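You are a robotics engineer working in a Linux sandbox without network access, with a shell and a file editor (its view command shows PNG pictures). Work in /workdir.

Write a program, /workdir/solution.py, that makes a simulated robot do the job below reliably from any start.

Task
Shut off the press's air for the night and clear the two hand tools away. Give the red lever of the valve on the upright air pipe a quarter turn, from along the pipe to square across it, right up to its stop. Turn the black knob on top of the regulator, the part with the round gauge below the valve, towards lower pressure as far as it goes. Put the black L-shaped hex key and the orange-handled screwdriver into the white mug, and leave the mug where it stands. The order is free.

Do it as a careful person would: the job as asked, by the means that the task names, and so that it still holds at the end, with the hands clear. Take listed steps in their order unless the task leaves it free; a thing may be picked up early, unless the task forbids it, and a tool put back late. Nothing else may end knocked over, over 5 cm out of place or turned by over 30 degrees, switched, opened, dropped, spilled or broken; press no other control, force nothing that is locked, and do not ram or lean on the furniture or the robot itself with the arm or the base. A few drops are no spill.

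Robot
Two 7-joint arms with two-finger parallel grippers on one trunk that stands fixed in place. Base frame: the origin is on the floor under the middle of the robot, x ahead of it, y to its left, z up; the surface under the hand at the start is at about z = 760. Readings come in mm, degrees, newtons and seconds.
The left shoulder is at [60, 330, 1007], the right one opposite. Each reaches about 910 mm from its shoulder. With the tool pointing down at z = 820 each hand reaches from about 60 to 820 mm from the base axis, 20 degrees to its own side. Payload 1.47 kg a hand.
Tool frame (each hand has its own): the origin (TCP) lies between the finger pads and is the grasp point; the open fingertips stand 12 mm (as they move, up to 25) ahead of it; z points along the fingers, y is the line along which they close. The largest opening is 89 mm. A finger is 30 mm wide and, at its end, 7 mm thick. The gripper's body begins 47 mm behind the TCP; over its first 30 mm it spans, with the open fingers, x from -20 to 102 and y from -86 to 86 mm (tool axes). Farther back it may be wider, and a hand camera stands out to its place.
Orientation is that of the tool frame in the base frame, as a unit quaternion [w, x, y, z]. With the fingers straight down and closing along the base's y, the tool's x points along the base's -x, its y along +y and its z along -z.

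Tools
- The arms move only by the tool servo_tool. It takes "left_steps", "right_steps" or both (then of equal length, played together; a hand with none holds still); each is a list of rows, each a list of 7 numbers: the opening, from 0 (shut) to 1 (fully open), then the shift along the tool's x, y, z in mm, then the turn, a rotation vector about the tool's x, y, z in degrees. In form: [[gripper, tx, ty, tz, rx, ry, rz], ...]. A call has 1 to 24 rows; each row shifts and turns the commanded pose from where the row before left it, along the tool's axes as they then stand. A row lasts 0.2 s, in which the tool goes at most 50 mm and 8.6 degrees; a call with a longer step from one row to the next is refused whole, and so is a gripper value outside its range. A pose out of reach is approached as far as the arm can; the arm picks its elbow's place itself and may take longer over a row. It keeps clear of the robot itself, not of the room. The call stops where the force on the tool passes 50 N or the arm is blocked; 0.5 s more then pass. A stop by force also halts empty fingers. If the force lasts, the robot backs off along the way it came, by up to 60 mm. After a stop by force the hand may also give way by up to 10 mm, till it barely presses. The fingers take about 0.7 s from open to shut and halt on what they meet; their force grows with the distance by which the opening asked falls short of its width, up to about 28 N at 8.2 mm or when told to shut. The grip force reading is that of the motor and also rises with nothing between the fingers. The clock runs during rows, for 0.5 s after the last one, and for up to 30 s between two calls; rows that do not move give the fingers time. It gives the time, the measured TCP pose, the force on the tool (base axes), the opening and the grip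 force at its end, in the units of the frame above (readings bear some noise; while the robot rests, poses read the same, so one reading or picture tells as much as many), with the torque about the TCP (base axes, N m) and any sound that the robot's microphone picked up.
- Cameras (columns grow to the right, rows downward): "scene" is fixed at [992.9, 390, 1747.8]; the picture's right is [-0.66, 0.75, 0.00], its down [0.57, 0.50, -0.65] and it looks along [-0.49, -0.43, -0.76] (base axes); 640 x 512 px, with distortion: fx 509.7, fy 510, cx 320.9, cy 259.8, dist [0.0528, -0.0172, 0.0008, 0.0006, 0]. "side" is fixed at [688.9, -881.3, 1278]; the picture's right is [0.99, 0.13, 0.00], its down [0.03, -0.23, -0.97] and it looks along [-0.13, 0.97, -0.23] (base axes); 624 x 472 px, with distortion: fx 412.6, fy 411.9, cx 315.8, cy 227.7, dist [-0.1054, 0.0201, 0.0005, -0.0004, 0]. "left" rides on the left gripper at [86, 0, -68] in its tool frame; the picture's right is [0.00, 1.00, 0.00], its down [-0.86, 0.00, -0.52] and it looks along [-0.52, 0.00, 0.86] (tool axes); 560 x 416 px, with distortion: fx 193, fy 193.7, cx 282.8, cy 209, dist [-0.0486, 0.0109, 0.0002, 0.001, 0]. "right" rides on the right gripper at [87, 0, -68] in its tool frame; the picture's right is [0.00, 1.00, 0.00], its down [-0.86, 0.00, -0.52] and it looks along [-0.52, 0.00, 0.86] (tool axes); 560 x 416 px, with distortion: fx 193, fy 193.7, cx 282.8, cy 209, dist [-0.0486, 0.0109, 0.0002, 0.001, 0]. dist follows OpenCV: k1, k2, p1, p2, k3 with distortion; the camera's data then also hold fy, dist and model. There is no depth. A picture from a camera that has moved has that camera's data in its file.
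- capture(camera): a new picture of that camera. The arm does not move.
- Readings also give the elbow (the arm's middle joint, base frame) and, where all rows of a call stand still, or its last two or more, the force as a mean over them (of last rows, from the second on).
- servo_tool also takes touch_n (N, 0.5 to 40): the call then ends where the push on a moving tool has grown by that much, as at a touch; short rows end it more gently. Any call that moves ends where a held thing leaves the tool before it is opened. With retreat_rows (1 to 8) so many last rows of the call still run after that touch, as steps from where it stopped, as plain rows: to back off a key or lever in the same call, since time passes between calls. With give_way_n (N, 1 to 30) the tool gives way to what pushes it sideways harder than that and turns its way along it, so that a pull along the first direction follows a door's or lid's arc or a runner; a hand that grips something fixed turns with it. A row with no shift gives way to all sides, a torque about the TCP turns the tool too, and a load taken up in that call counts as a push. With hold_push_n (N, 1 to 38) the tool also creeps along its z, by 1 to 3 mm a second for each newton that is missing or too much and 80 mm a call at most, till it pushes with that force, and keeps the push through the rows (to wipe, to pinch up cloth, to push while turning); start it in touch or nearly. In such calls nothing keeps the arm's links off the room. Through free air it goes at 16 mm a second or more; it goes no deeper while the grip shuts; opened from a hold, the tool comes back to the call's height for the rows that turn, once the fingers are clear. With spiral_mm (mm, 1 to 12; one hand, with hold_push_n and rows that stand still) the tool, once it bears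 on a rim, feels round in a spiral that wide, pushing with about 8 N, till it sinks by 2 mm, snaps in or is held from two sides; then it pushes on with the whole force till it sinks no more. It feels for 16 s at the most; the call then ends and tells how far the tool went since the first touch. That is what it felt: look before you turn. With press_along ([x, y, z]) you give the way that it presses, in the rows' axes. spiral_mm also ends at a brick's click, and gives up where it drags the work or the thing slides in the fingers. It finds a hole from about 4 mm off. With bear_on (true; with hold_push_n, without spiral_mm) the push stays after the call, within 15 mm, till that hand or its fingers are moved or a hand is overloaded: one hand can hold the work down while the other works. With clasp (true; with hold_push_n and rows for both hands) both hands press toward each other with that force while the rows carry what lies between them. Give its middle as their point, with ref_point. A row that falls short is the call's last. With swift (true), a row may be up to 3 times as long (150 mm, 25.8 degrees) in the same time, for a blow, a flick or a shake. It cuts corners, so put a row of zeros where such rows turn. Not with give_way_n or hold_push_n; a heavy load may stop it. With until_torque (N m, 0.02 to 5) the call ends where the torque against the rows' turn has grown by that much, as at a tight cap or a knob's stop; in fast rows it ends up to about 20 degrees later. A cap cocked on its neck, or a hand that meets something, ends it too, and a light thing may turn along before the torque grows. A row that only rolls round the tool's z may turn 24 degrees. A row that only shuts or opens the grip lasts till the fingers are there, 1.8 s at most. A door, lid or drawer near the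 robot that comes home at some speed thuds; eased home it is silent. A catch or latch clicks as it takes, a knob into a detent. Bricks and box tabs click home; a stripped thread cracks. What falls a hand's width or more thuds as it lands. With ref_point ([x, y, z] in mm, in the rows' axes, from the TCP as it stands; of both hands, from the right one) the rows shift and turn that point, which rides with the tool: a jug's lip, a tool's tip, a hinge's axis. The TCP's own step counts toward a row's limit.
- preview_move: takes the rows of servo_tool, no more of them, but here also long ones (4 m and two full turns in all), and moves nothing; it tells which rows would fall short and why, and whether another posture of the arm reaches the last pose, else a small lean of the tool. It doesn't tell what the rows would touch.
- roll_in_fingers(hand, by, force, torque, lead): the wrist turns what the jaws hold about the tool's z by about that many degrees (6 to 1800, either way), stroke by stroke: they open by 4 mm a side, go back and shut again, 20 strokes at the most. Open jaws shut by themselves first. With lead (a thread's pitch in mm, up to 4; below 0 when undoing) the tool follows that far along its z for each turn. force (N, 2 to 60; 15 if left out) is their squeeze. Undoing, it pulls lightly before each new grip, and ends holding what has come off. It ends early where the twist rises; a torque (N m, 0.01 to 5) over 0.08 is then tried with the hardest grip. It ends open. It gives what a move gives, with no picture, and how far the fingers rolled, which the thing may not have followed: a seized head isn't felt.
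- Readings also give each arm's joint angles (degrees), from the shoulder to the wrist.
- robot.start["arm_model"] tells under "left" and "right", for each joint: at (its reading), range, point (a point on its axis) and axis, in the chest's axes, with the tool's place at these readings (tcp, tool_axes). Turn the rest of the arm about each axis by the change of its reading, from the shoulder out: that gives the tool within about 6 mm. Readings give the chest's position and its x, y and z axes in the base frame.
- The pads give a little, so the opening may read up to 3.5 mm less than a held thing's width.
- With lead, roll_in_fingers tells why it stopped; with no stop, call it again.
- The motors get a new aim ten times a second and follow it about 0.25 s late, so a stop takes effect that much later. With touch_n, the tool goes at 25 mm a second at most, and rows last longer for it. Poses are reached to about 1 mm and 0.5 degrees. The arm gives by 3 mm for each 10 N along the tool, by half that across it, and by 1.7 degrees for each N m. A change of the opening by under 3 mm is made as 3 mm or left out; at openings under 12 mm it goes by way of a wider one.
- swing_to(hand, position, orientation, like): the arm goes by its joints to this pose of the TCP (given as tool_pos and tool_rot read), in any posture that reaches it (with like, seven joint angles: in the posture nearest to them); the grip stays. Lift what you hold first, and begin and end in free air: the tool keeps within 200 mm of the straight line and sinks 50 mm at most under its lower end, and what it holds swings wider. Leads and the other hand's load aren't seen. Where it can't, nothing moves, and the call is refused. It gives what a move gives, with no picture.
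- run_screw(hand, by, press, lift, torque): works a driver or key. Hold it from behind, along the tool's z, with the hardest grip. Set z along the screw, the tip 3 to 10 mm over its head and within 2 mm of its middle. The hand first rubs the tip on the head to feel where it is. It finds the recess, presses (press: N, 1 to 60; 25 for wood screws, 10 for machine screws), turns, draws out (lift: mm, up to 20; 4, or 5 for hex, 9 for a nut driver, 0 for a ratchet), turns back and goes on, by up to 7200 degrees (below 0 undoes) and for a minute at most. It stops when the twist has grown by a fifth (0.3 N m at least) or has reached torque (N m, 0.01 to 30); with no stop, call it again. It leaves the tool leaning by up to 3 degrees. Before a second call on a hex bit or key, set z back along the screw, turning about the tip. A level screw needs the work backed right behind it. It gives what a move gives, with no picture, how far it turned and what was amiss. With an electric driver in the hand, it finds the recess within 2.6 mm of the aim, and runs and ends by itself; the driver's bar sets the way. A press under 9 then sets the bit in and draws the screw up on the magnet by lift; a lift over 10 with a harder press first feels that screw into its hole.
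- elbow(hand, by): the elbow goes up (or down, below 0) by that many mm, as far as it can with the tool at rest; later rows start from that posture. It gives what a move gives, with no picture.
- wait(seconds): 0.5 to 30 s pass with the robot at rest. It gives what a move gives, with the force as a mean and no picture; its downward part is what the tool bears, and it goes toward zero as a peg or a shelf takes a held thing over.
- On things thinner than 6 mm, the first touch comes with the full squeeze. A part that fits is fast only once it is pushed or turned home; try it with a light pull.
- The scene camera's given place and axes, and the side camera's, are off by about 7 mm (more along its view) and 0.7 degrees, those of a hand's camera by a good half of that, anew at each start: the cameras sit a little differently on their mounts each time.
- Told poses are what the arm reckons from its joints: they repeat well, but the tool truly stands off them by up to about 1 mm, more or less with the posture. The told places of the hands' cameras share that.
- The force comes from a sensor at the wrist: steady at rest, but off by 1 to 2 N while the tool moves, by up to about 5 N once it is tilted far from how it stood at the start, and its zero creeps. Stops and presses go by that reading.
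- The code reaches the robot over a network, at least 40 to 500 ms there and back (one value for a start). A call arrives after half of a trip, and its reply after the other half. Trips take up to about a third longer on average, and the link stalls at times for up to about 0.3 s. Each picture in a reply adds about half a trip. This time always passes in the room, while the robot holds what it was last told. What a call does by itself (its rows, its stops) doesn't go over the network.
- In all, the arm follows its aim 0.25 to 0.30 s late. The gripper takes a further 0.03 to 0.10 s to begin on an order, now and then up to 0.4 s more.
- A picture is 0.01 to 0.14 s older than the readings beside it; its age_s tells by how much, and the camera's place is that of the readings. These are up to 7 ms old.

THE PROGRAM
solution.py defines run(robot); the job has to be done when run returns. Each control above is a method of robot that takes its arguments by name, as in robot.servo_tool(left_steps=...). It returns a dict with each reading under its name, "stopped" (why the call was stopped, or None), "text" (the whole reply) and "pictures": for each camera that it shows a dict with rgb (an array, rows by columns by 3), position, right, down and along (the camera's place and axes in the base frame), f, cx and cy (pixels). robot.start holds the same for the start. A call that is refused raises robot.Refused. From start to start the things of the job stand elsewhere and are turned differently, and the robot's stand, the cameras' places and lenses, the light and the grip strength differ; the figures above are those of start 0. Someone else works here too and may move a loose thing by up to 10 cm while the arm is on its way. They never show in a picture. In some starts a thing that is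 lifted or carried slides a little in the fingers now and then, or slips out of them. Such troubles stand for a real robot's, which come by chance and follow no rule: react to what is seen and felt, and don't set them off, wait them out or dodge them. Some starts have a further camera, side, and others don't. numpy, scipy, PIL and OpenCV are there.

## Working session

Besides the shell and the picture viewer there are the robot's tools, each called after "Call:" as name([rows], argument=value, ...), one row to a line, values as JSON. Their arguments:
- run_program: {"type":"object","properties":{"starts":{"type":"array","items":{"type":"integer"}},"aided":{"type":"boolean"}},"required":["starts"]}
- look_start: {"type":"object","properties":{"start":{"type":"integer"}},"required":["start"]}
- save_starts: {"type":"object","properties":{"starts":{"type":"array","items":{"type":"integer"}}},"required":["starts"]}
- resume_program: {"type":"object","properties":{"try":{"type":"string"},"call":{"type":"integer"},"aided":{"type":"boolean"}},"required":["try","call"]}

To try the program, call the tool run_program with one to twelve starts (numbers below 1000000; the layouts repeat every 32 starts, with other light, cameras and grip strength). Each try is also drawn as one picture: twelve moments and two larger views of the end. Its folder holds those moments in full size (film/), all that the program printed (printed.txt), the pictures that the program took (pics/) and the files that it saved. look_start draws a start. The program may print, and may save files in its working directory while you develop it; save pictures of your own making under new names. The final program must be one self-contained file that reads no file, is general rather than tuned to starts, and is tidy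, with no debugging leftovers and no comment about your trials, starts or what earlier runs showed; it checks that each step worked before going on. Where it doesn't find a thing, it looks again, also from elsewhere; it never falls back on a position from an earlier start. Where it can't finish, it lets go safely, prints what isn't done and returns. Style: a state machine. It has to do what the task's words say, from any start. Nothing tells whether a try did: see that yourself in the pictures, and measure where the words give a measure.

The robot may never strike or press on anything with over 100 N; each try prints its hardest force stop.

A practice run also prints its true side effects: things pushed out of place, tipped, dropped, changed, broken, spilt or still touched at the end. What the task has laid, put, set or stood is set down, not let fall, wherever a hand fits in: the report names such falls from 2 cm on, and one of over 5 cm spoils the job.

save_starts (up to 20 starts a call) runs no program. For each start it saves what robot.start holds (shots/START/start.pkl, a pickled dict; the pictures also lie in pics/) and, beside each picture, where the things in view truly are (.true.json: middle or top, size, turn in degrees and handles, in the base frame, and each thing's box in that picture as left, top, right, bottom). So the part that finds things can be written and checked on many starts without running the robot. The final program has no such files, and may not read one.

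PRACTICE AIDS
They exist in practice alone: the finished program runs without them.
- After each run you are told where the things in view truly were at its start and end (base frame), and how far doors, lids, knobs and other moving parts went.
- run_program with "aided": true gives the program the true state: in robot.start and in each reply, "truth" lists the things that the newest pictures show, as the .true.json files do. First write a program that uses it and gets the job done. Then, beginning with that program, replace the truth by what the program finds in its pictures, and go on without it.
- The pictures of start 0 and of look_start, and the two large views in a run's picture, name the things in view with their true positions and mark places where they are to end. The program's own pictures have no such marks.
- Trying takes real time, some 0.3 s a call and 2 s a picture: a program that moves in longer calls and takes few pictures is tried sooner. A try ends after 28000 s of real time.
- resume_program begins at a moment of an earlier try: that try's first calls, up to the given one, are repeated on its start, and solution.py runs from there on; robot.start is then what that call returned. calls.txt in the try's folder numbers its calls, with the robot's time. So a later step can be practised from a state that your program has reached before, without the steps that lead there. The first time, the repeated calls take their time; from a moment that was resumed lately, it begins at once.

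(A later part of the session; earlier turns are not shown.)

View /workdir/v/h.png

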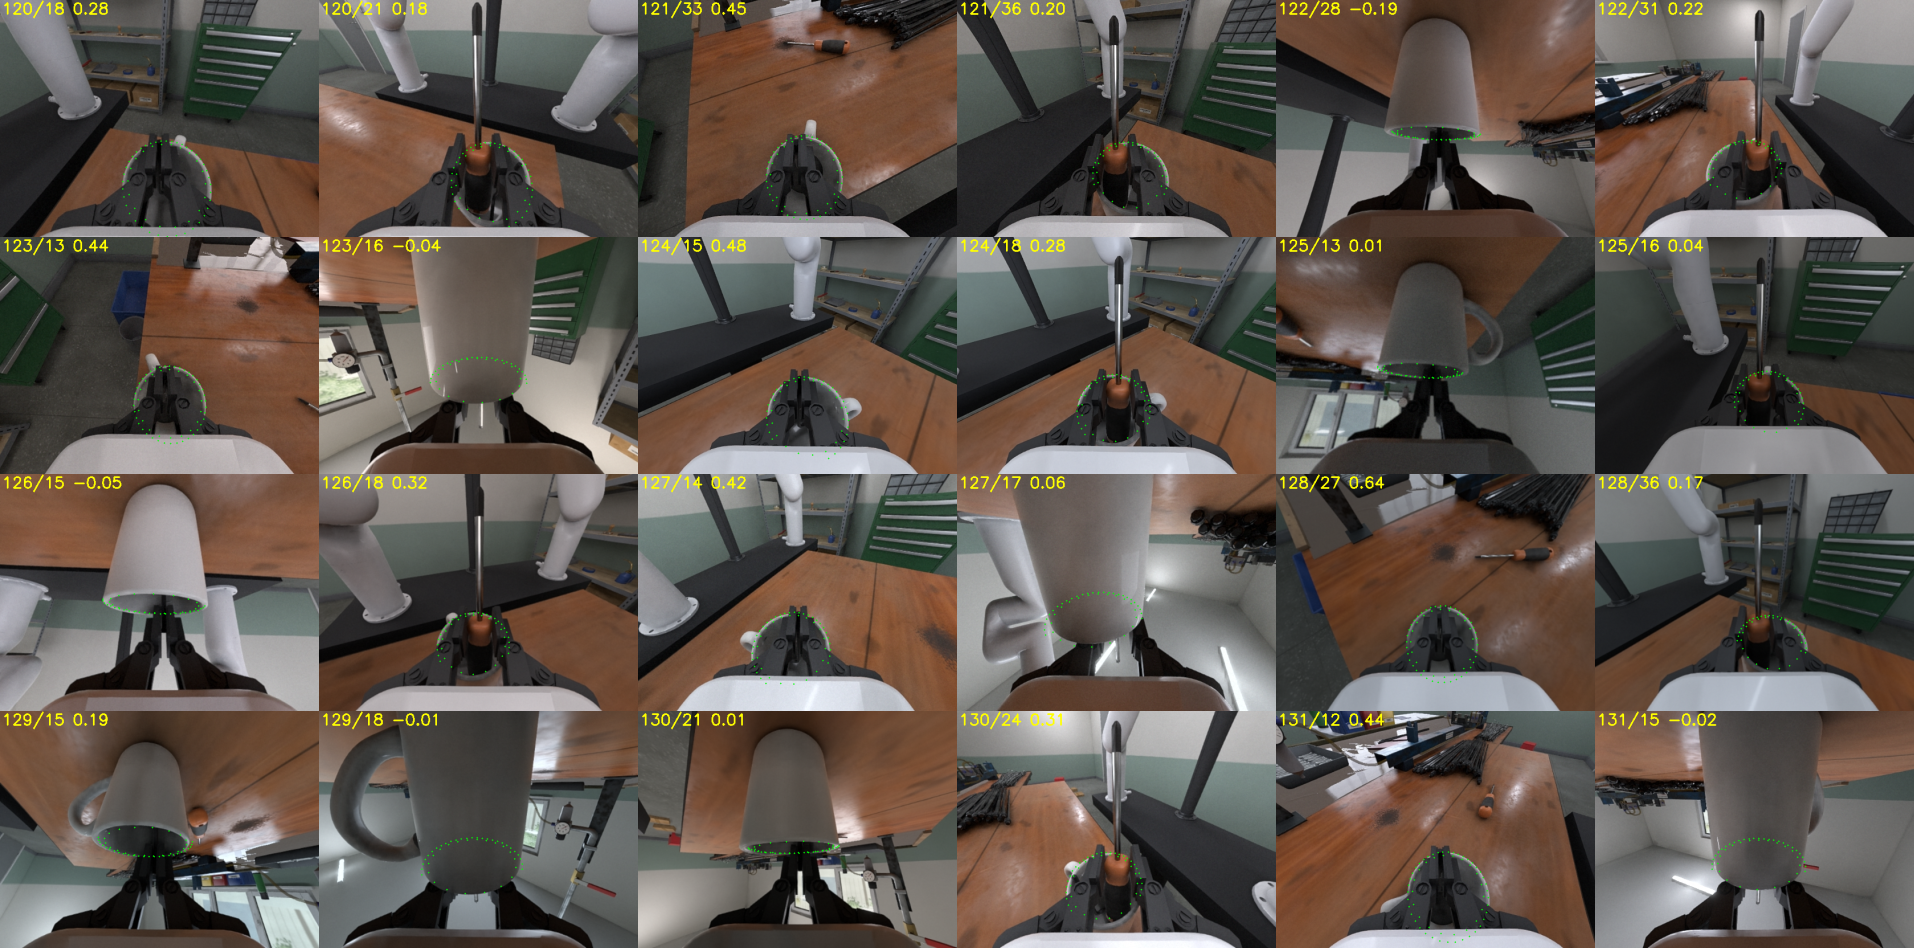

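```bash
cd /workdir && grep -H "passed its limit" runs/*/printed.txt | cut -c1-190; echo; grep -B14 -A8 "met something on its way into" runs/024_start128/printed.txt | cut -c1-150 | head -60; echo; grep -B12 -A2 "fingers met something" runs/024_start121/printed.txt | cut -c1-150
```

```text
runs/003_start0/printed.txt:go right t 29.4 [764.2, -74.0, 928.9] q [-0.4, 65.3, 31.7, 92.8, -6.9, -64.8, -25.0] F [-1.1, 1.2, 1.5] T [-0.09, 0.21, -0.27] w 88.8 0.1 stopped in row 4 (right 
runs/013_start25/printed.txt:t=208 shut | right [442.6, -107.2, 786.7] F [0.0, 0.2, -0.7] T [-0.01, 0.0, 0.01] w 0.0 20.4 stopped in row 1 (right hand): the force on the tool passed its limi
runs/019_start27/printed.txt:t=33 shut | right [428.8, -101.4, 784.6] F [-0.2, -0.2, 0.8] T [0.0, 0.04, 0.01] w 6.4 27.2 stopped in row 1 (right hand): the force on the tool passed its limit
runs/023_start112/printed.txt:     #102 t=155 l n1 [485.2, 235.6, 784.7] F [-0.8, 0.2, 1.0] w 6.0 stopped in row 1 (left hand): the force on the tool passed its limit at 50  
runs/024_start130/printed.txt:     #152 t=370 l n24 [683.6, 135.4, 790.0] F [-0.1, 0.4, 2.7] w 0.0  stopped in row 15 (left hand): the force on the tool passed its limit at 50 

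   picture 31 right
   find screwdriver 0.90 [ 535. -229.  234.]
   noted screwdriver [ 535.  -229.2 -126.    -4.2] err [2.  1.8 2.  0. ]
#248 t=513 cpu=125 STOW screwdriver stow screwdriver right n6 cost 6.3
     #249 t=515 r n1 [530.8, -231.8, 866.3] F [0.3, -0.5, 0.5] w 44.3   
     #250 t=517 r n3 [533.2, -231.4, 822.1] F [0.1, -0.6, 0.3] w 44.3   
     #251 t=519 r n1 [533.4, -231.5, 786.2] F [-0.2, -0.4, 0.7] w 44.3   
     #252 t=520 r n1 [533.4, -231.4, 786.4] F [-0.2, 0.1, 0.6] w 27.3   
     #253 t=522 r n6 [532.6, -231.8, 906.7] F [0.5, -0.1, -0.5] w 27.3   
        true cross screwdriver [533.0, -231.0, 895.0] 52.0 22
     #254 t=528 r n19 [472.5, 53.5, 976.7] F [-2.0, 0.3, 0.0] w 27.3   
        true cross screwdriver [471.0, 64.0, 977.0] 80.0 86
     #255 t=530 r n3 [473.3, 46.7, 932.5] F [-2.0, 0.7, 1.1] w 27.3  stopped in row 2 (right hand): the force on the tool changed by as much as  
        true cross screwdriver [472.0, 57.0, 932.0] 81.0 85
Setback in 'stow': the screwdriver met something on its way into the mug.
#255 t=530 cpu=125 RECOVER 
     #256 t=536 r n24 [526.0, -196.7, 915.5] F [-0.4, -0.2, 0.1] w 26.7   
        true cross screwdriver [527.0, -194.0, 905.0] 57.0 23
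     #257 t=539 r n8 [533.7, -232.3, 811.9] F [0.3, -0.6, -0.1] w 26.7   
        true cross screwdriver [534.0, -232.0, 801.0] 52.0 17
     #258 t=541 r n1 [533.7, -232.9, 787.2] F [-0.2, -0.5, -0.1] w 26.7   
        true cross screwdriver [534.0, -232.0, 776.0] 52.0 17
     #259 t=542 r n1 [533.7, -232.9, 787.3] F [0.1, -0.3, 0.8] w 43.5   
--
   find screwdriver 0.92 [ 531. -233.  232.]
   noted screwdriver [ 530.7 -232.8 -128.    -4.2] err [-0.3 -2.8 -0.   0. ]
#269 t=559 cpu=131 STOW screwdriver stow screwdriver right n6 cost 6.0
     #270 t=562 r n1 [529.0, -232.2, 866.9] F [0.3, -0.8, 0.3] w 44.0   
     #271 t=563 r n3 [528.6, -234.3, 821.8] F [0.0, -0.3, 0.6] w 44.0   
     #272 t=565 r n1 [528.4, -234.9, 786.7] F [-0.2, -0.4, 0.5] w 44.0   
     #273 t=567 r n1 [528.4, -235.0, 786.9] F [-0.2, -0.8, 0.6] w 27.3   
        true cross screwdriver [530.0, -230.0, 775.0] 52.0 0
     #274 t=569 r n6 [528.7, -234.7, 906.3] F [-0.1, -1.0, -0.5] w 27.3   
        true cross screwdriver [531.0, -230.0, 895.0] 52.0 0
     #275 t=573 r n20 [472.7, 52.4, 976.5] F [-2.3, 0.3, -0.3] w 26.7   
        true cross screwdriver [469.0, 64.0, 982.0] 101.0 86
     #276 t=577 r n3 [474.4, 42.9, 914.9] F [-1.7, 0.0, 0.2] w 26.7  stopped in row 3 (right hand): the force on the tool changed by as much as  
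        true cross screwdriver [471.0, 54.0, 920.0] 100.0 86
Setback in 'stow': the screwdriver met something on its way into the mug.
#276 t=577 cpu=131 RECOVER 
     #277 t=582 r n24 [519.7, -187.0, 919.6] F [-0.1, -0.5, -0.1] w 25.9   
        true cross screwdriver [522.0, -180.0, 910.0] 58.0 19
     #278 t=585 r n9 [529.7, -234.7, 812.2] F [0.0, -0.6, -0.2] w 25.9   
        true cross screwdriver [532.0, -230.0, 801.0] 52.0 9
     #279 t=587 r n1 [530.0, -234.6, 787.8] F [0.3, -0.3, -0.7] w 25.9   
        true cross screwdriver [532.0, -230.0, 776.0] 52.0 9
     #280 t=588 r n1 [529.9, -235.0, 787.6] F [0.0, -0.5, -0.2] w 44.0   

   find_pointer [89.55, 0.9900000095367432]
#96 t=178 cpu=9 CHOOSE 
#96 t=178 cpu=10 APPROACH hex key fetch screwdriver right n7 cost 5.8
   picture 10 right
   find screwdriver 0.95 [ 815. -190.  233.]
   noted screwdriver [ 815.3 -189.9 -127.1   -4.2] err [-0.7 -0.9 -0.1  0. ]
   find hex key 0.96 [632. -75. 110.]
   noted hex key [632.4 -75.  109.9  -0. ] err [-3.1 -0.   0.9  0. ]
#103 t=193 cpu=11 FETCH hex key fetch screwdriver right n7 cost 5.1
     #104 t=195 r n1 [806.7, -202.7, 844.6] F [-1.4, 0.7, -0.6] w 23.9   
     #105 t=198 r n2 [820.5, -185.4, 819.7] F [-1.1, 0.9, -0.8] w 23.9   
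     #106 t=200 r n1 [830.5, -171.7, 799.4] F [-1.4, 1.0, -0.2] w 23.9  stopped in row 1 (right hand): the force on the tool changed by as much as  
Setback in 'fetch': the fingers met something on their way in.
#106 t=200 cpu=11 RECOVER 
     #107 t=202 r n4 [800.4, -209.9, 860.3] F [-1.3, 0.9, -0.5] w 23.9   
```

```bash
cd /workdir && for s in 123 129; do grep -B14 -A22 "does not lie" runs/024_start$s/printed.txt | cut -c1-150; echo ======; done; for s in 120 121 122 127; do grep -B5 "Setback in 'prop': the hex key slip" runs/024_start$s/printed.txt | cut -c1-120 | grep -v Setback; done
```

```text
     #101 t=167 r n24 [378.6, -119.4, 786.1] F [0.5, 0.2, -0.4] w 6.4   
        true hex key [353.0, -122.0, 764.0] 41.0 0
     #102 t=172 r n24 [325.0, -136.8, 785.6] F [0.5, 0.2, -0.3] w 6.4   
        true hex key [317.0, -161.0, 763.0] 107.0 0
     #103 t=177 r n21 [342.3, -183.9, 790.4] F [0.4, 0.6, -0.8] w 6.4   
        true hex key [346.0, -212.0, 772.0] 129.0 11
     #104 t=178 r n1 [342.3, -184.0, 790.1] F [0.6, 0.1, -0.3] w 12.8   
     #105 t=179 r n2 [333.6, -175.0, 859.6] F [0.6, 0.0, -0.4] w 12.8   
     #106 t=181 r n1 [333.6, -175.0, 859.4] F [0.5, -0.2, -0.4] w 88.4   
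   picture 10 right
   find screwdriver 0.71 [ 331. -258.  233.]
   noted screwdriver [ 330.5 -258.  -127.1   -4.2] err [ 0.5 -3.  -1.1  0. ]
   find hex key 0.74 [ 359. -203.  129.]
   noted hex key [ 359.1 -203.3  129.2   -0. ] err [ 1.2  0.1  0.2 -9.7]
Setback in 'prop': the hex key does not lie on the shaft.
#107 t=181 cpu=14 RECOVER 
#107 t=181 cpu=14 SURVEY 
   picture 11 left
   camera_offset [[-0.42, -0.88, -1.83]]
   find mug 0.90 [380.  92.   0.]
   noted mug [380.1  92.   24.   -0. ] err [ 1.  -0.4  0.   0. ]
   orange_in_mug [0.0]
   streak_in_mug [204, 0.05000000074505806]
   find screwdriver 0.89 [ 328. -261.  233.]
   noted screwdriver [ 327.6 -260.7 -126.7   -4.2] err [-2.4 -5.7 -0.7  0. ]
   find hex key 0.74 [ 355. -211.  122.]
   noted hex key [ 356.6 -206.   127.9   10.9] err [-1.3 -2.6 -1.1  1.2]
#114 t=191 cpu=16 CHOOSE 
#114 t=191 cpu=20 APPROACH hex key stow hex key right n6 cost 4.0
   picture 12 right
   find screwdriver 0.89 [ 328. -256.  233.]
   noted screwdriver [ 328.1 -256.  -126.7   -4.2] err [-1.9 -1.  -0.7  0. ]
   find hex key 0.83 [ 357. -203.  129.]
   noted hex key [ 356.3 -203.3  129.4   10.5] err [-1.6  0.1  0.4  0.8]
#119 t=205 cpu=22 STOW hex key stow hex key right n6 cost 3.5
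     #120 t=208 r n1 [406.7, -238.0, 870.2] F [0.5, 0.1, -0.3] w 19.6   
     #121 t=209 r n3 [394.5, -233.0, 828.0] F [0.4, 0.0, -0.3] w 19.6   
======
     #124 t=226 r n1 [573.6, 149.3, 784.6] F [-2.1, -0.9, 6.1] w 6.3   
     #125 t=231 r n24 [648.7, -138.1, 785.6] F [0.0, 0.6, -0.2] w 6.3   
        true hex key [626.0, -150.0, 764.0] 60.0 1
     #126 t=235 r n14 [625.0, -197.1, 791.4] F [-0.7, 0.8, 2.4] w 6.3   
        true hex key [600.0, -211.0, 774.0] 59.0 10
     #127 t=236 r n1 [625.3, -197.7, 791.8] F [0.5, 0.3, 2.9] w 12.9   
        true hex key [606.0, -212.0, 771.0] 66.0 11
     #128 t=238 r n2 [631.4, -186.9, 860.2] F [-0.2, 0.4, 0.4] w 12.9   
     #129 t=239 r n1 [631.0, -186.5, 859.6] F [0.2, 0.3, 0.2] w 88.4   
   picture 12 right
   find screwdriver 0.82 [ 565. -174.  139.]
   noted screwdriver [ 565.1 -174.4  138.8   -4.2] err [-2.9  0.6 -0.2  0. ]
   find hex key 0.86 [ 617. -217.   64.]
   noted hex key [ 615.8 -218.    63.2   -0. ] err [ -2.9  -0.3  -0.8 -10.9]
Setback in 'prop': the hex key does not lie on the shaft.
#130 t=239 cpu=16 RECOVER 
#130 t=239 cpu=16 SURVEY 
   picture 13 left
   find mug 0.93 [396. -94.   0.]
   noted mug [ 395.5  -94.  -153.    -0. ] err [ 0.1  0.6 -0.   0. ]
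   orange_in_mug [0.0]
   streak_in_mug [116, 0.09000000357627869]
   find screwdriver 0.88 [ 569. -174.  139.]
   noted screwdriver [ 568.6 -174.   138.5   -4.2] err [ 0.6  1.  -0.5  0. ]
   find hex key 0.79 [ 625. -219.   72.]
   noted hex key [ 619.6 -217.7   64.    10. ] err [ 0.9 -0.  -0.  -0.9]
#135 t=248 cpu=17 CHOOSE 
#135 t=248 cpu=18 APPROACH hex key stow hex key right n6 cost 3.5
   picture 14 right
   find screwdriver 0.84 [ 566. -173.  139.]
   noted screwdriver [ 566.4 -173.3  138.5   -4.2] err [-1.6  1.7 -0.5  0. ]
   find hex key 0.92 [ 617. -216.   64.]
   noted hex key [ 617.2 -216.3   64.1   11.3] err [-1.5  1.4  0.1  0.4]
#140 t=258 cpu=20 STOW hex key stow hex key right n6 cost 3.6
     #141 t=262 r n1 [587.2, -284.2, 864.9] F [0.1, 0.4, -0.2] w 20.0   
     #142 t=264 r n4 [590.6, -272.8, 821.8] F [0.4, 0.4, -0.5] w 20.0   
     #143 t=266 r n2 [599.0, -254.3, 792.4] F [-0.1, 0.2, -0.1] w 20.0   
======
     #104 t=175 l n1 [569.4, 122.9, 785.4] F [-1.7, 0.3, 7.7] w 5.9   
     #105 t=180 l n24 [632.1, 73.2, 789.0] F [-1.7, 0.9, 5.7] w 0.0   
        true hex key [630.0, 99.0, 762.0] -49.0 0
     #106 t=186 l n24 [694.7, 21.0, 790.3] F [-0.7, -0.3, 1.5] w 0.0  stopped in row 24 (left hand): the held thing left
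        true hex key [716.0, 39.0, 762.0] -108.0 0
--
     #136 t=242 l n3 [529.7, -16.1, 785.2] F [0.0, -0.1, 1.0] w 23.8  stopped in row 3 (left hand): the force on the too
     #137 t=243 l n2 [530.0, -16.2, 785.2] F [-2.8, 2.3, 7.7] w 24.2   
     #138 t=245 l n1 [529.9, -16.5, 785.1] F [-2.6, 1.0, 9.4] w 6.2   
     #139 t=250 l n24 [686.8, 48.6, 797.8] F [-0.7, 0.8, 0.7] w 0.0  stopped in row 22 (left hand): the held thing left 
        true hex key [714.0, 33.0, 762.0] -126.0 0
     #234 t=468 r n3 [553.2, -151.6, 785.2] F [-1.0, -0.7, 0.6] w 23.7  stopped in row 3 (right hand): the force on the 
     #235 t=470 r n2 [553.4, -151.5, 785.1] F [-2.5, -0.8, 7.2] w 23.7   
     #236 t=471 r n1 [553.5, -151.9, 784.8] F [-2.9, -1.5, 7.6] w 6.5   
     #237 t=476 r n22 [643.5, -149.7, 797.4] F [-0.5, -0.3, 0.5] w 0.0  stopped in row 20 (right hand): the held thing l
        true hex key [640.0, -170.0, 768.0] 150.0 6
     #110 t=187 l n3 [632.6, -2.6, 785.2] F [-0.1, 0.2, 0.7] w 23.7  stopped in row 3 (left hand): the force on the tool
     #111 t=188 l n2 [632.9, -2.8, 785.1] F [-1.9, 1.3, 6.1] w 23.7   
     #112 t=189 l n1 [633.2, -2.6, 784.9] F [-1.3, 1.0, 6.5] w 6.4   
     #113 t=194 l n24 [624.9, 12.9, 789.3] F [-0.2, -0.4, 1.5] w 0.0  stopped in row 20 (left hand): the held thing left
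        true hex key [605.0, 27.0, 762.0] 3.0 0
     #80 t=139 r n3 [566.9, -310.3, 784.7] F [-0.1, 0.0, 0.7] w 23.6  stopped in row 3 (right hand): the force on the to
     #81 t=140 r n2 [566.9, -310.3, 784.7] F [-4.2, -0.4, 8.6] w 23.6   
     #82 t=141 r n1 [567.8, -310.4, 784.6] F [-0.5, -0.6, 6.7] w 6.5   
     #83 t=144 r n21 [623.1, -278.1, 795.7] F [-0.2, -1.2, 1.2] w 0.0  stopped in row 14 (right hand): the held thing le
        true hex key [643.0, -254.0, 762.0] -169.0 180
```

```bash
cd /workdir && ls && wc -l src/*.py && cat mk.sh && cat src/j_job.py
```

```text
__pycache__
aided
dev
exp
mk.sh
old
pics
runs
shots
solution.py
src
start0
sub.py
tab.py
v
  104 src/a_head.py
  127 src/b_arm.py
  150 src/c_world.py
  179 src/d_plan.py
  251 src/e_ways.py
  130 src/f_body.py
  203 src/g_sight.py
  125 src/h_find.py
  167 src/i_eyes.py
  327 src/j_job.py
 1763 total
#!/bin/bash
cd /workdir
if [ "$1" = dev ]; then cat src/*.py aided/z_log.py > solution.py; else cat src/*.py > solution.py; fi
python -m py_compile solution.py && wc -l solution.py


# ---------------------------------------------------------------- the job

@dataclass
class Step:
    """A planned piece of work."""
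    state: object                # the state that carries it out
    work: object                 # makes the work for a hand from what is known
    part: HandTool = None        # what is taken, and how
    route: Route = None


@dataclass
class Retreat:
    """How a hand that is at work gets away if that work fails."""
    hand: str
    opening: float
    way_back: tuple = ()         # the poses by which what it holds is set down again


class Job:
    """The state machine: each state is a method that gives the next state, or None at the end."""
    GOALS = {"knob": "the knob is not at its stop", "valve": "the valve's lever is not at its stop",
             KEY.name: "the hex key is not in the mug", DRIVER.name: "the screwdriver is not in the mug"}
    TRIES = {"knob": 4, "valve": 5, KEY.name: 24, DRIVER.name: 14}
    MOST_SETBACKS = 40

    def __init__(self, robot):
        self.world = World()
        self.planner = Planner(robot.start, self.world)
        self.body = Body(robot, self.planner)
        self.eyes = Eyes(robot, self.body, self.world)
        self.turned = set()
        self.tries, self.setbacks, self.fetched = Counter(), Counter(), Counter()
        self.goal = self.step = self.retreat = None

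    def run(self):
        state = self.locate
        while state:
            try:
                state = state()
            except Setback as setback:
                print(f"Setback in '{state.__name__}': {setback}.")
                self.setbacks[self.goal] += 1
                state = self.recover

    def open_goals(self):
        return [goal for goal in self.GOALS if goal not in self.turned and goal not in self.world.in_mug]

    # ------------------------------------------------------------ states that look and decide

    def locate(self):
        return self.survey if self.eyes.locate_fitting() else self.finish

    def survey(self):
        self.eyes.survey()
        return self.choose

    def choose(self):
        """Plan the next step of the first goal that is open and has tries left.

        The knob comes first, while the gauge still follows it, and the key needs the screwdriver as a prop.
        """
        self.goal = next((goal for goal in self.open_goals() if self.tries[goal] < self.TRIES[goal]), None)
        if self.goal is None:
            return self.finish
        self.tries[self.goal] += 1
        self.planner.whim = np.clip(0.5 * self.setbacks[self.goal] - 0.5, 0, 1.5)
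        for step in self.steps(self.goal):
            step.route = step.route or self.body.best_route(step.work)
            if step.route:
                self.step = step
                return self.approach
        self.tries[self.goal] += self.TRIES[self.goal] // 5
        return self.survey

    def steps(self, goal):
        """The steps that lead towards a goal, best first."""
        world = self.world
        if goal == "knob":
            yield Step(self.turn_knob, lambda hand: knob_work(world.fitting))
        elif goal == "valve":
            yield Step(self.push_lever, lambda hand: lever_work(world.fitting, world.lever))
        elif world.mug is None or goal not in world.on_bench:
            return
        elif goal == DRIVER.name:
            yield self.stowing(DRIVER)
            yield from self.fetching(DRIVER)
        elif slope(world.on_bench[goal]) >= PROPPED:
            yield self.stowing(RAISED_KEY)
            yield from self.fetching(KEY, DRIVER)
        elif DRIVER.name in world.on_bench:
            within_reach = self.body.best_route(pinch_work(world.on_bench[goal]))
            if within_reach:
                yield from self.propping()
            if self.fetched.total() > 6:
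                yield self.stowing(KEY)
            yield from self.fetching(DRIVER, KEY) if within_reach else self.fetching(KEY, DRIVER)
            yield self.stowing(KEY)
        elif DRIVER.name in world.in_mug or self.tries[goal] > 8:
            yield self.stowing(KEY)
            yield from self.fetching(KEY)

    def stowing(self, part):
        return Step(self.stow, lambda hand: pick_work(part, self.world.on_bench[part.name], self.world), part)

    def fetching(self, *tools):
        """Ways to bring a tool to a handier place; the one that has been fetched least often comes first."""
        for tool, lift in itertools.product(sorted(tools, key=lambda tool: self.fetched[tool.name]), (1, 45)):
            if tool.name in self.world.on_bench:
                yield Step(self.fetch, lambda hand, tool=tool, lift=lift: fetch_work(
                    tool, self.world, self.planner.arms[hand].shoulder, lift), KEY if tool is KEY else SHAFT)

    def propping(self):
        """Ways to lean the key on the screwdriver's shaft so that the fingers can then reach round it."""
        world = self.world
        for lift in (1, 24):
            steps = [Step(self.prop, lambda hand, which=which, lift=lift: prop_work(world, which, lift), KEY)
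                     for which in LEANINGS]
            for step in steps:
                step.route = self.body.best_route(step.work)
            for step in sorted((step for step in steps if step.route), key=lambda step: step.route.cost):
                flat, world.on_bench[KEY.name] = world.on_bench[KEY.name], step.route.option.detail
                can_follow = self.body.best_route(self.stowing(RAISED_KEY).work)
                world.on_bench[KEY.name] = flat
                if can_follow:
                    yield step

    def approach(self):
        """Stand off, look at the work from there, and plan it afresh."""
        step, world = self.step, self.world
        hand = step.route.hand
        self.body.begin(step.route, WIDEST)
        if step.part is None:
            angle = self.eyes.pointer(hand, LEVER_OUTLINE, PIVOT)
            if self.goal == "valve" and angle is None:
                raise Setback("the lever can't be made out")
            if self.goal == "valve":
                world.lever = float(np.clip(angle, 0, 88))
        else:
            before = load_of(step.part, world.on_bench[step.part.name])
            if not self.see_tools(hand, step.part.name):
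                raise Setback(f"the {step.part.name} is not where it was")
            if np.abs(load_of(step.part, world.on_bench[step.part.name]) - before).max() > 10:
                return self.choose
        step.route = self.body.route_from_here(hand, step.work(hand))
        return step.state if step.route else self.choose

    def see_tools(self, hand, needed):
        """Look at the tools on the bench from where the hand is; tells whether the needed one was found."""
        view = self.eyes.view(hand)
        return needed in [name for name in (DRIVER.name, KEY.name)
                          if name in self.world.on_bench and self.eyes.confirm(name, view)]

    # ------------------------------------------------------------ states that work

    def turn_knob(self):
        """Turn the knob anticlockwise, stroke by stroke, to its stop; then read the gauge.

        A grip that is off centre may bind late in a stroke, so the stop is sure only when a fresh grip meets it at once.
        """
        body, hand, option = self.body, self.step.route.hand, self.step.route.option
        (stand_off, first, middle, last), (stroke, ahead) = option.poses, option.detail
        self.reach_in(hand, KNOB_OPENING, stand_off, first, 45)
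        up, rows = Z @ first[1], int(np.ceil(stroke / 3))
        torque = 0.3 + 0.15 * min(self.setbacks["knob"], 2)
        stops = went = total = 0
        while stops < (2 if went < 15 else 6):
            if abs(body.grip(hand, 0) - 2 * KNOB_RADIUS) > 5:
                raise Setback("the fingers did not close on the knob")
            if total > 720:
                raise Setback("the knob does not come to a stop")
            before, body.aim[hand] = body.pose(hand)[1], last
            stopped = body.servo(hand, [(0, 0, 0, *(up * stroke / rows))] * rows,
                                 ref_point=[0, 0, ahead], until_torque=torque)
            went = np.degrees(rotvec(body.pose(hand)[1] @ before.T)[2])
            total, stops = total + max(went, 3), stops + 1 if stopped else 0
            if stopped:
                body.servo(hand, [(0, 0, 0, *(up * 3))] * 2, ref_point=[0, 0, ahead])
                body.aim[hand] = body.pose(hand)
            body.grip(hand, KNOB_OPENING)
            body.go(hand, *([middle, first] if went > stroke / 2 else [first]))
        self.leave(hand, stand_off)
        if total < 30 and not self.setbacks["knob"]:
            raise Setback("the knob hardly turns")
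        needle = self.eyes.pointer(hand, NEEDLE_OUTLINE, DIAL)
        if needle is not None and abs(wrap(needle - NEEDLE_AT_ZERO)) > 12:
            raise Setback("the gauge still shows pressure")
        self.turned.add("knob")
        return self.choose

    def push_lever(self):
        """Push the lever round with the shut fingers till it goes no farther; then look at it."""
        body, world, hand, option = self.body, self.world, self.step.route.hand, self.step.route.option
        push = option.detail
        self.reach_in(hand, 0, *option.poses[:2], 25)
        lag = np.zeros(3)
        for _ in range(30):
            before = world.lever
            goal = before + (12 if 8 < before < 76 else 5.5)
            R = lever_pose(world.fitting, goal)[1]
            stopped = body.follow(hand, [shifted(push.pose(goal)[0], R @ lag)], 25)
            world.lever = push.angle(body.pose(hand)[0])
            lag = (body.aim[hand][0] - body.pose(hand)[0]) @ R
            if stopped or world.lever > 100 or (world.lever > 80 and world.lever - before < 1.5):
                break
        eased = shifted(body.pose(hand), -7 * R[:, 1])
        self.leave(hand, eased, backed(eased, 90))
        angle = self.eyes.pointer(hand, LEVER_OUTLINE, PIVOT)
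        if angle is None or angle < 87:
            raise Setback("the lever is not seen square across the pipe")
        world.lever = 90.0
        self.turned.add("valve")
        return self.choose

    def fetch(self):
        """Bring a tool to a handier place."""
        self.fetched[self.step.part.name] += 1
        return self.choose if self.slide() else self.survey

    def prop(self):
        """Lay the key's long arm on the screwdriver's shaft, and look whether it lies there."""
        if not self.slide():
            return self.survey
        if slope(self.world.on_bench[KEY.name]) < PROPPED:
            raise Setback("the hex key does not lie on the shaft")
        return self.choose

    def stow(self):
        """Take a tool, stand it in the mug, and look whether it is there."""
        body, hand, part = self.body, self.step.route.hand, self.step.part
        stand_off, grip, lifted, over, inside, away = self.step.route.option.poses
        self.take(hand, part, stand_off, grip)
        self.carry(hand, [lifted], 20)
        self.retreat.way_back = (lifted, shifted(grip, 25 * Z), grip)
        self.carry(hand, [over], 25)
        self.retreat.way_back = (over, *self.retreat.way_back)
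        body.follow(hand, [inside], touch_n=3)
        if body.width(hand) > 2 and np.linalg.norm(body.pose(hand)[0] - inside[0]) > 20:
            raise Setback(f"the {part.name} met something on its way into the mug")
        self.eyes.mug_match(hand)
        self.retreat.way_back = ()
        body.grip(hand, part.release)
        self.leave(hand, away, pace=20)
        self.world.in_mug[part.name] = (np.zeros(3), (MUG_RIM - MUG_FLOOR) * Z)
        if not self.eyes.look_into_mug() or part.name not in self.world.in_mug:
            raise Setback(f"the {part.name} is not seen in the mug")
        del self.world.on_bench[part.name]
        return self.choose

    def recover(self):
        """Set down what is held, let go and back off."""
        body, retreat, self.retreat = self.body, self.retreat, None
        if retreat:
            hand = retreat.hand
            if retreat.way_back and body.width(hand) > 2:
                body.follow(hand, retreat.way_back[:-1], 20) or body.follow(hand, retreat.way_back[-1:], touch_n=4)
            body.grip(hand, retreat.opening)
            body.follow(hand, [backed(body.pose(hand), 80)], 20)
        if self.setbacks.total() >= self.MOST_SETBACKS:
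            return self.finish
        if self.world.fitting is None:
            return self.locate
        return self.choose if self.goal in ("knob", "valve") else self.survey

    def finish(self):
        for hand in HANDS:
            try:
                self.body.park(hand)
            except Setback as setback:
                print(f"The {hand} arm stays where it is: {setback}.")
        left = [self.GOALS[goal] for goal in self.open_goals()]
        print(f"Not done: {'; '.join(left)}." if left else "Done.")

    # ------------------------------------------------------------ moves that the states share

    def reach_in(self, hand, opening, stand_off, goal, feel):
        """Go in to the goal, feeling the way over the last part."""
        self.body.grip(hand, opening)
        self.retreat = Retreat(hand, opening)
        self.body.go(hand, stand_off, backed(goal, feel))
        self.body.follow(hand, [goal], touch_n=5)
        if np.linalg.norm(self.body.pose(hand)[0] - goal[0]) > 6:
            raise Setback("the fingers met something on their way in")

    def take(self, hand, part, stand_off, grip):
        """Close the fingers on a tool; round a thin one they feel for the bench, and bear on it for the flat key."""
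        body = self.body
        if part.tip_clearance:
            self.reach_in(hand, part.opening, stand_off, grip, 36)
        else:
            self.reach_in(hand, part.opening, stand_off, shifted(grip, 4 * Z), 32)
            body.follow(hand, [shifted(grip, -4 * Z)], 3, touch_n=4)
        if part is KEY:
            body.follow(hand, [shifted(body.aim[hand], -4.5 * Z)], 4)
        if not 0.7 * part.thickness < body.grip(hand, 0) < 1.3 * part.thickness + 3:
            raise Setback(f"the fingers did not close on the {part.name}")

    def slide(self):
        """Pinch a tool, take it low over the bench and let it go; tells whether it is then seen there."""
        body, hand, part = self.body, self.step.route.hand, self.step.part
        stand_off, grip, *way, away = self.step.route.option.poses
        self.take(hand, part, stand_off, grip)
        rise = (body.pose(hand)[0] - grip[0]) * Z
        try:
            self.carry(hand, [shifted(pose, rise) for pose in way], 14)
        finally:
            self.eyes.last_states[part.name][:2] += (body.pose(hand)[0] - grip[0])[:2]
        body.grip(hand, part.release)
        self.leave(hand, away)
        return self.see_tools(hand, part.name)

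    def carry(self, hand, poses, pace):
        stopped = self.body.follow(hand, poses, pace)
        if self.body.width(hand) < 2:
            raise Setback(f"the {self.step.part.name} slipped out of the fingers")
        if stopped:
            raise Setback(f"the {self.step.part.name} was stopped on its way ({stopped})")

    def leave(self, hand, *poses, pace=36.0):
        self.body.go(hand, *poses, pace=pace)
        self.retreat = None


def run(robot):
    Job(robot).run()
```

```bash
cd /workdir && cat src/i_eyes.py && cat aided/z_log.py
```

```text
# ---------------------------------------------------------------- looking

PIPE_SPOTS = ((850, 100), (800, 430), (850, -200), (950, 0), (950, 350), (750, -400))
BENCH_SPOTS = ((-520, -130), (-300, -200), (-300, 0), (-560, -340), (-560, 50), (-150, -120), (-430, -380))
CLOSE_BY, FROM_AFAR = (240, 300, 370), (370, 330, 410)
FINDERS = {"mug": find_mug, DRIVER.name: find_driver, KEY.name: find_key}
LEAST_MATCH = {"fitting": 0.5, "mug": 0.4, DRIVER.name: 0.55, KEY.name: 0.48}
DOUBT = 0.12             # a match that is this near to the least one is worth another look


class Eyes:
    """Looks with the hands' cameras and keeps the world up to date."""

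    def __init__(self, robot, body, world):
        self.robot, self.body, self.world = robot, body, world
        self.of_fingers = {hand: [View(robot.start["pictures"][hand], hand, body.pose(hand))] for hand in HANDS}
        self.of_fitting = []
        self.offsets = {}
        self.last_states = {}
        self.shifts = itertools.cycle(((0, 0), (50, 60), (-40, -60), (60, -40), (-40, 50)))

    def capture(self, hand):
        return View(self.robot.capture(camera=hand)["pictures"][hand], hand, self.body.pose(hand))

    def view(self, hand):
        """A new picture with open fingers; the first few of each hand also tell how its camera is mounted."""
        self.body.grip(hand, WIDEST)
        view = self.capture(hand)
        if len(self.of_fingers[hand]) < 5:
            self.of_fingers[hand].append(view)
            self.offsets[hand] = camera_offset(self.of_fingers[hand])
        for each in self.of_fingers[hand] + [view]:
            each.mount(self.offsets[hand])
        return view

    def look(self, target, distances, downs, yaws):
        """Take a camera to where it sees the target and give its picture, or None if neither gets there."""
        route = self.body.best_route(look_work(np.array(target, float), distances, downs, yaws))
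        if route is None:
            return None
        self.body.begin(route, WIDEST)
        return self.view(route.hand)

    def look_down(self, target, distances, fan=30):
        yaws = bearing(self.world.fitting[1][:, 0]) + np.arange(-fan, fan + 1, 15)
        return self.look(target, distances, (90, 80, 68), yaws)

    def locate_fitting(self):
        """Look along the back of the bench for the red lever, then make sure of it from close by."""
        world = self.world
        for x, y in PIPE_SPOTS:
            view = self.look((x, y, 930), (520, 580, 640), (26, 34), bearing((x, y / 2)) + np.arange(-20, 21, 10))
            for close in (False, True):
                state, score = find_fitting(view) if view else (None, 0.0)
                world.fitting = standing(*state[[0, 1, 3]]) if score > LEAST_MATCH["fitting"] else None
                if world.fitting is None:
                    break
                if close:
                    self.note_fitting(view)
                    return True
                view = self.look(out_of(world.fitting, (-20, -45, 1020)), (300, 260, 340), (22, 30),
                                 state[3] + np.arange(-20, 21, 10))
        return False

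    def note_fitting(self, view):
        """Fit the fitting and the bench's edge to all the pictures that were taken before the lever was moved."""
        world = self.world
        if world.lever < 3 and len(self.of_fitting) < 6:
            self.of_fitting.append(view)
            state = np.array([*world.fitting[0], bearing(world.fitting[1][:, 0]), 0, 0])
            state, _ = refine(self.of_fitting, fitting_outline(0, BENCH_EDGE), state, (3, 3, 0, 3, 0, 0))
            world.fitting = standing(*state[[0, 1, 3]])

    def pointer(self, hand, outline, pivot):
        """The angle of the lever or of the gauge's needle, or None if it can't be made out."""
        view = self.view(hand)
        self.note_fitting(view)
        angle, score = find_pointer(view, outline, self.world.fitting, pivot)
        return angle if score > 0.55 else None

    def note(self, name, view, state):
        """Enter a thing in the world."""
        world = self.world
        if name == "mug":
            world.mug = standing(*state[:2], find_handle(view, state[:3]))
        elif name == DRIVER.name:
            world.on_bench[name] = DRIVER_OUTLINE.pose(state)
        else:
            driver = world.on_bench.get(DRIVER.name)
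            state[4] = key_slope(view, KEY_OUTLINE.pose(state), driver) if driver else 0.0
            state, _ = refine([view], KEY_OUTLINE, state, (2, 2, 0, 2, 0, 0))
            world.on_bench[name] = KEY_OUTLINE.pose(state)
        self.last_states[name] = state

    def confirm(self, name, view):
        """Find a thing again near its last place, where a weaker match will do; tells whether it was found."""
        last = self.last_states[name]
        state, score = FINDERS[name](view, self.world.fitting, last)
        unmoved = span(state, last) < 8 and abs(wrap(state[3] - last[3])) < 6
        found = score > LEAST_MATCH[name] - DOUBT * unmoved
        if found:
            self.note(name, view, state)
        return found

    def seek(self, name, views, spots):
        """Find a thing in these pictures, adding more from above it or the spots till it is sure; tells if it was."""
        least, finds, doubted = LEAST_MATCH[name], [], []
        while True:
            finds += [(*FINDERS[name](view, self.world.fitting), view) for view in views[len(finds):]]
            state, score, best_view = max(finds, key=lambda find: find[1], default=(None, 0.0, None))
            if abs(score - least) < DOUBT and all(span(state, place) > 40 for place in doubted):
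                doubted.append(state)
                view = self.look_down((*state[:2], BENCH), CLOSE_BY)
            elif score < least + DOUBT and spots:
                view = self.look_down(*spots.pop(0))
            else:
                break
            if view:
                views.append(view)
                self.note_fitting(view)
        if score > least:
            self.note(name, best_view, state)
        return score > least

    def look_into_mug(self):
        """Note where the mug stands and what is in it; gives the picture, or None if the mug is not where it was."""
        world = self.world
        for _ in range(3):
            place = world.mug[0]
            view = self.look_down(place + MUG_RIM * Z, (260, 300, 350), fan=90)
            if not view or not self.confirm("mug", view):
                return None
            if np.linalg.norm(world.mug[0] - place) < 12:
                break
        if orange_in_mug(view, world.mug[0]) > 0.05:
            world.in_mug[DRIVER.name] = (np.zeros(3), (MUG_RIM - MUG_FLOOR) * Z)
        else:
            world.in_mug.clear()
            yaw, depth = streak_in_mug(view, world.mug[0])
            if depth > 0.17:
                world.in_mug[KEY.name] = (4 * heading(yaw), 33 * heading(yaw) + (MUG_RIM - MUG_FLOOR) * Z)
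        return view

    def mug_match(self, hand):
        """How well the mug shows at its place to a hand that holds a tool in it."""
        view = self.capture(hand)
        view.mount(self.offsets[hand])
        return refine([view], MUG_OUTLINE, self.last_states["mug"], (2, 2, 0, 0, 0, 0))[1]

    def survey(self):
        """Find the mug and the tools that are not in it, first where they were last, then from ever other spots."""
        world, shift = self.world, next(self.shifts)
        spots = [((*self.last_states[name][:2], BENCH), CLOSE_BY) for name in (KEY.name, DRIVER.name)
                 if name in self.last_states and name not in world.in_mug]
        spots += [(out_of(world.fitting, (*np.add(spot, shift), BENCH)), FROM_AFAR) for spot in BENCH_SPOTS]
        views = []
        view = world.mug and self.look_into_mug()
        view = view or self.seek("mug", views, spots) and self.look_into_mug()
        if view:
            views.append(view)
        else:
            world.mug, world.in_mug = None, {}
        for name in (DRIVER.name, KEY.name):
            if name in world.in_mug or not self.seek(name, views, spots):
                world.on_bench.pop(name, None)


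# ---------------------------------------------------------------- development log (not in the final program)
import pickle, time as _time
np.set_printoptions(suppress=True)


def _true_states(T):
    out = {}
    if 'hex key' in T:
        k = T['hex key']; off = np.array(k['centre']) - k['handles'][0]; side = heading(k['yaw'] + 90)
        fl = off @ side < 0; c = np.array(k['centre']) - 15.3 * side * (-1 if fl else 1)
        sl = np.degrees(np.arcsin(np.clip((k['foot_top_z'][1] - k['foot_top_z'][0] - 5) / 95, 0, 1)))
        out[KEY.name] = (c[0], c[1], k['yaw'], sl)
    if 'cross screwdriver' in T:
        d = T['cross screwdriver']; out[DRIVER.name] = (d['centre'][0], d['centre'][1], d['yaw'] + 180, -4.2)
    if 'mug' in T:
        m = T['mug']; out['mug'] = (*(np.array(m['centre']) - 18.5 * heading(m['yaw']))[:2], m['yaw'], 0)
    if 'red air valve' in T:
        v = T['red air valve']; ax = -unit(v['axis']); p = np.array(v['pivot']) + 29 * ax
        out['fitting'] = (p[0], p[1], bearing(ax), 0)
    return out


class _Spy:
    def __init__(self, robot):
        self.robot, self.start, self.Refused = robot, robot.start, robot.Refused
        self.T = {t['name']: t for t in robot.start.get('truth', [])}
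        self.seen, self.n, self.last, self.tag, self.calls = {}, 0, robot.start, 'start', 0
        self.watch(robot.start)

    def watch(self, r):
        for t in r.get('truth', []):
            self.T[t['name']] = t
            if t['name'] in ('hex key', 'cross screwdriver', 'mug') and np.abs(np.array(t['centre']) - self.seen.get(t['name'], np.zeros(3))).max() > 3:
                self.seen[t['name']] = np.array(t['centre']); print('        true', t['name'], t['centre'], t['yaw'], t['tilt'])

    def __getattr__(self, name):
        def call(**k):
            try:
                r = getattr(self.robot, name)(**k)
            except self.Refused as e:
                print('     REFUSED', name, str(e)[:200]); raise
            self.calls += 1
            if name == 'capture':
                self.n += 1
                rd = {a: v for a, v in self.last.items() if a not in ('pictures', 'text', 'truth')}
                self.watch(r)
                pickle.dump((r['pictures'][k['camera']], rd, dict(self.T), [t['name'] for t in r.get('truth', [])]), open(f'{self.n:02d}_{self.tag}.pkl', 'wb'))
                print(f'   picture {self.n:02d}', k['camera'])
                return r
            self.last = r
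            if name == 'servo_tool':
                h = 'left' if 'left_steps' in k else 'right'
                if r['stopped'] or self.tag in ('stow', 'fetch', 'prop', 'recover', 'push_lever') or self.tag == 'turn_knob' and 'until_torque' in k:
                    print(f"     #{self.calls} t={r['time_s']:.0f} {h[0]} n{len(k[h + '_steps'])}", r[h + '_tool_pos'], 'F', r[h + '_ft_force'], 'w', r[h + '_width'], r[h + '_torque'] if self.tag == 'turn_knob' else '', (r['stopped'] or '')[:75], r.get('sound') or '')
            elif r['stopped']:
                print('     STOPPED', name, r['stopped'])
            self.watch(r)
            return r
        return call


def run(robot):
    spy = _Spy(robot)
    job = Job(spy)
    began = _time.process_time()

    def err(name, pose):
        t = _true_states(spy.T).get(name)
        mine = np.array([*pose[0][:2], bearing(pose[1][:, 0]), slope(pose)])
        return f'{mine.round(1)}' + ('' if t is None else f' err {np.r_[mine[:2] - t[:2], wrap(mine[2:] - t[2:])].round(1)}')

    def spied(fn, show):
        def inner(*a, **k):
            r = fn(*a, **k); show(r, *a); return r
        inner.__name__ = fn.__name__
        return inner
    g = globals()
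    for name in FINDERS:
        FINDERS[name] = spied(FINDERS[name], lambda r, *a, name=name: print(f'   find {name} {r[1]:.2f}', None if r[0] is None else r[0][[0, 1, 3]].round()))
    for name in ('find_fitting', 'find_pointer', 'orange_in_mug', 'streak_in_mug', 'camera_offset'):
        g[name] = spied(g[name], lambda r, *a, name=name: print('  ', name, [None if x is None else np.round(x, 2).tolist() for x in (r if isinstance(r, tuple) else [r])]))
    w = job.world
    job.eyes.note = spied(job.eyes.note, lambda r, name, *a: print('   noted', name, err(name, w.mug if name == 'mug' else w.on_bench[name])))
    job.eyes.note_fitting = spied(job.eyes.note_fitting, lambda r, *a: w.lever < 3 and print('   fitting', err('fitting', w.fitting)))

    job.eyes.mug_match = spied(job.eyes.mug_match, lambda r, *a: print(f'   mug_match {r:.2f}'))

    def entering(fn):
        def inner():
            spy.tag = fn.__name__
            st = job.step
            more = f'{job.goal} {st.state.__name__} {st.part and st.part.name} {st.route.hand} n{len(st.route.option.poses)} cost {st.route.cost:.1f}' if fn.__name__ in ('approach', 'fetch', 'prop', 'stow', 'turn_knob', 'push_lever') else ''
            print(f"#{spy.calls} t={spy.last['time_s']:.0f} cpu={_time.process_time() - began:.0f} {fn.__name__.upper()} {more}")
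            return fn()
        inner.__name__ = fn.__name__
        return inner
    for name in ('locate', 'survey', 'choose', 'approach', 'turn_knob', 'push_lever', 'fetch', 'prop', 'stow', 'recover', 'finish'):
        setattr(job, name, entering(getattr(job, name)))
    job.run()
    print(' ' * 3000)
```

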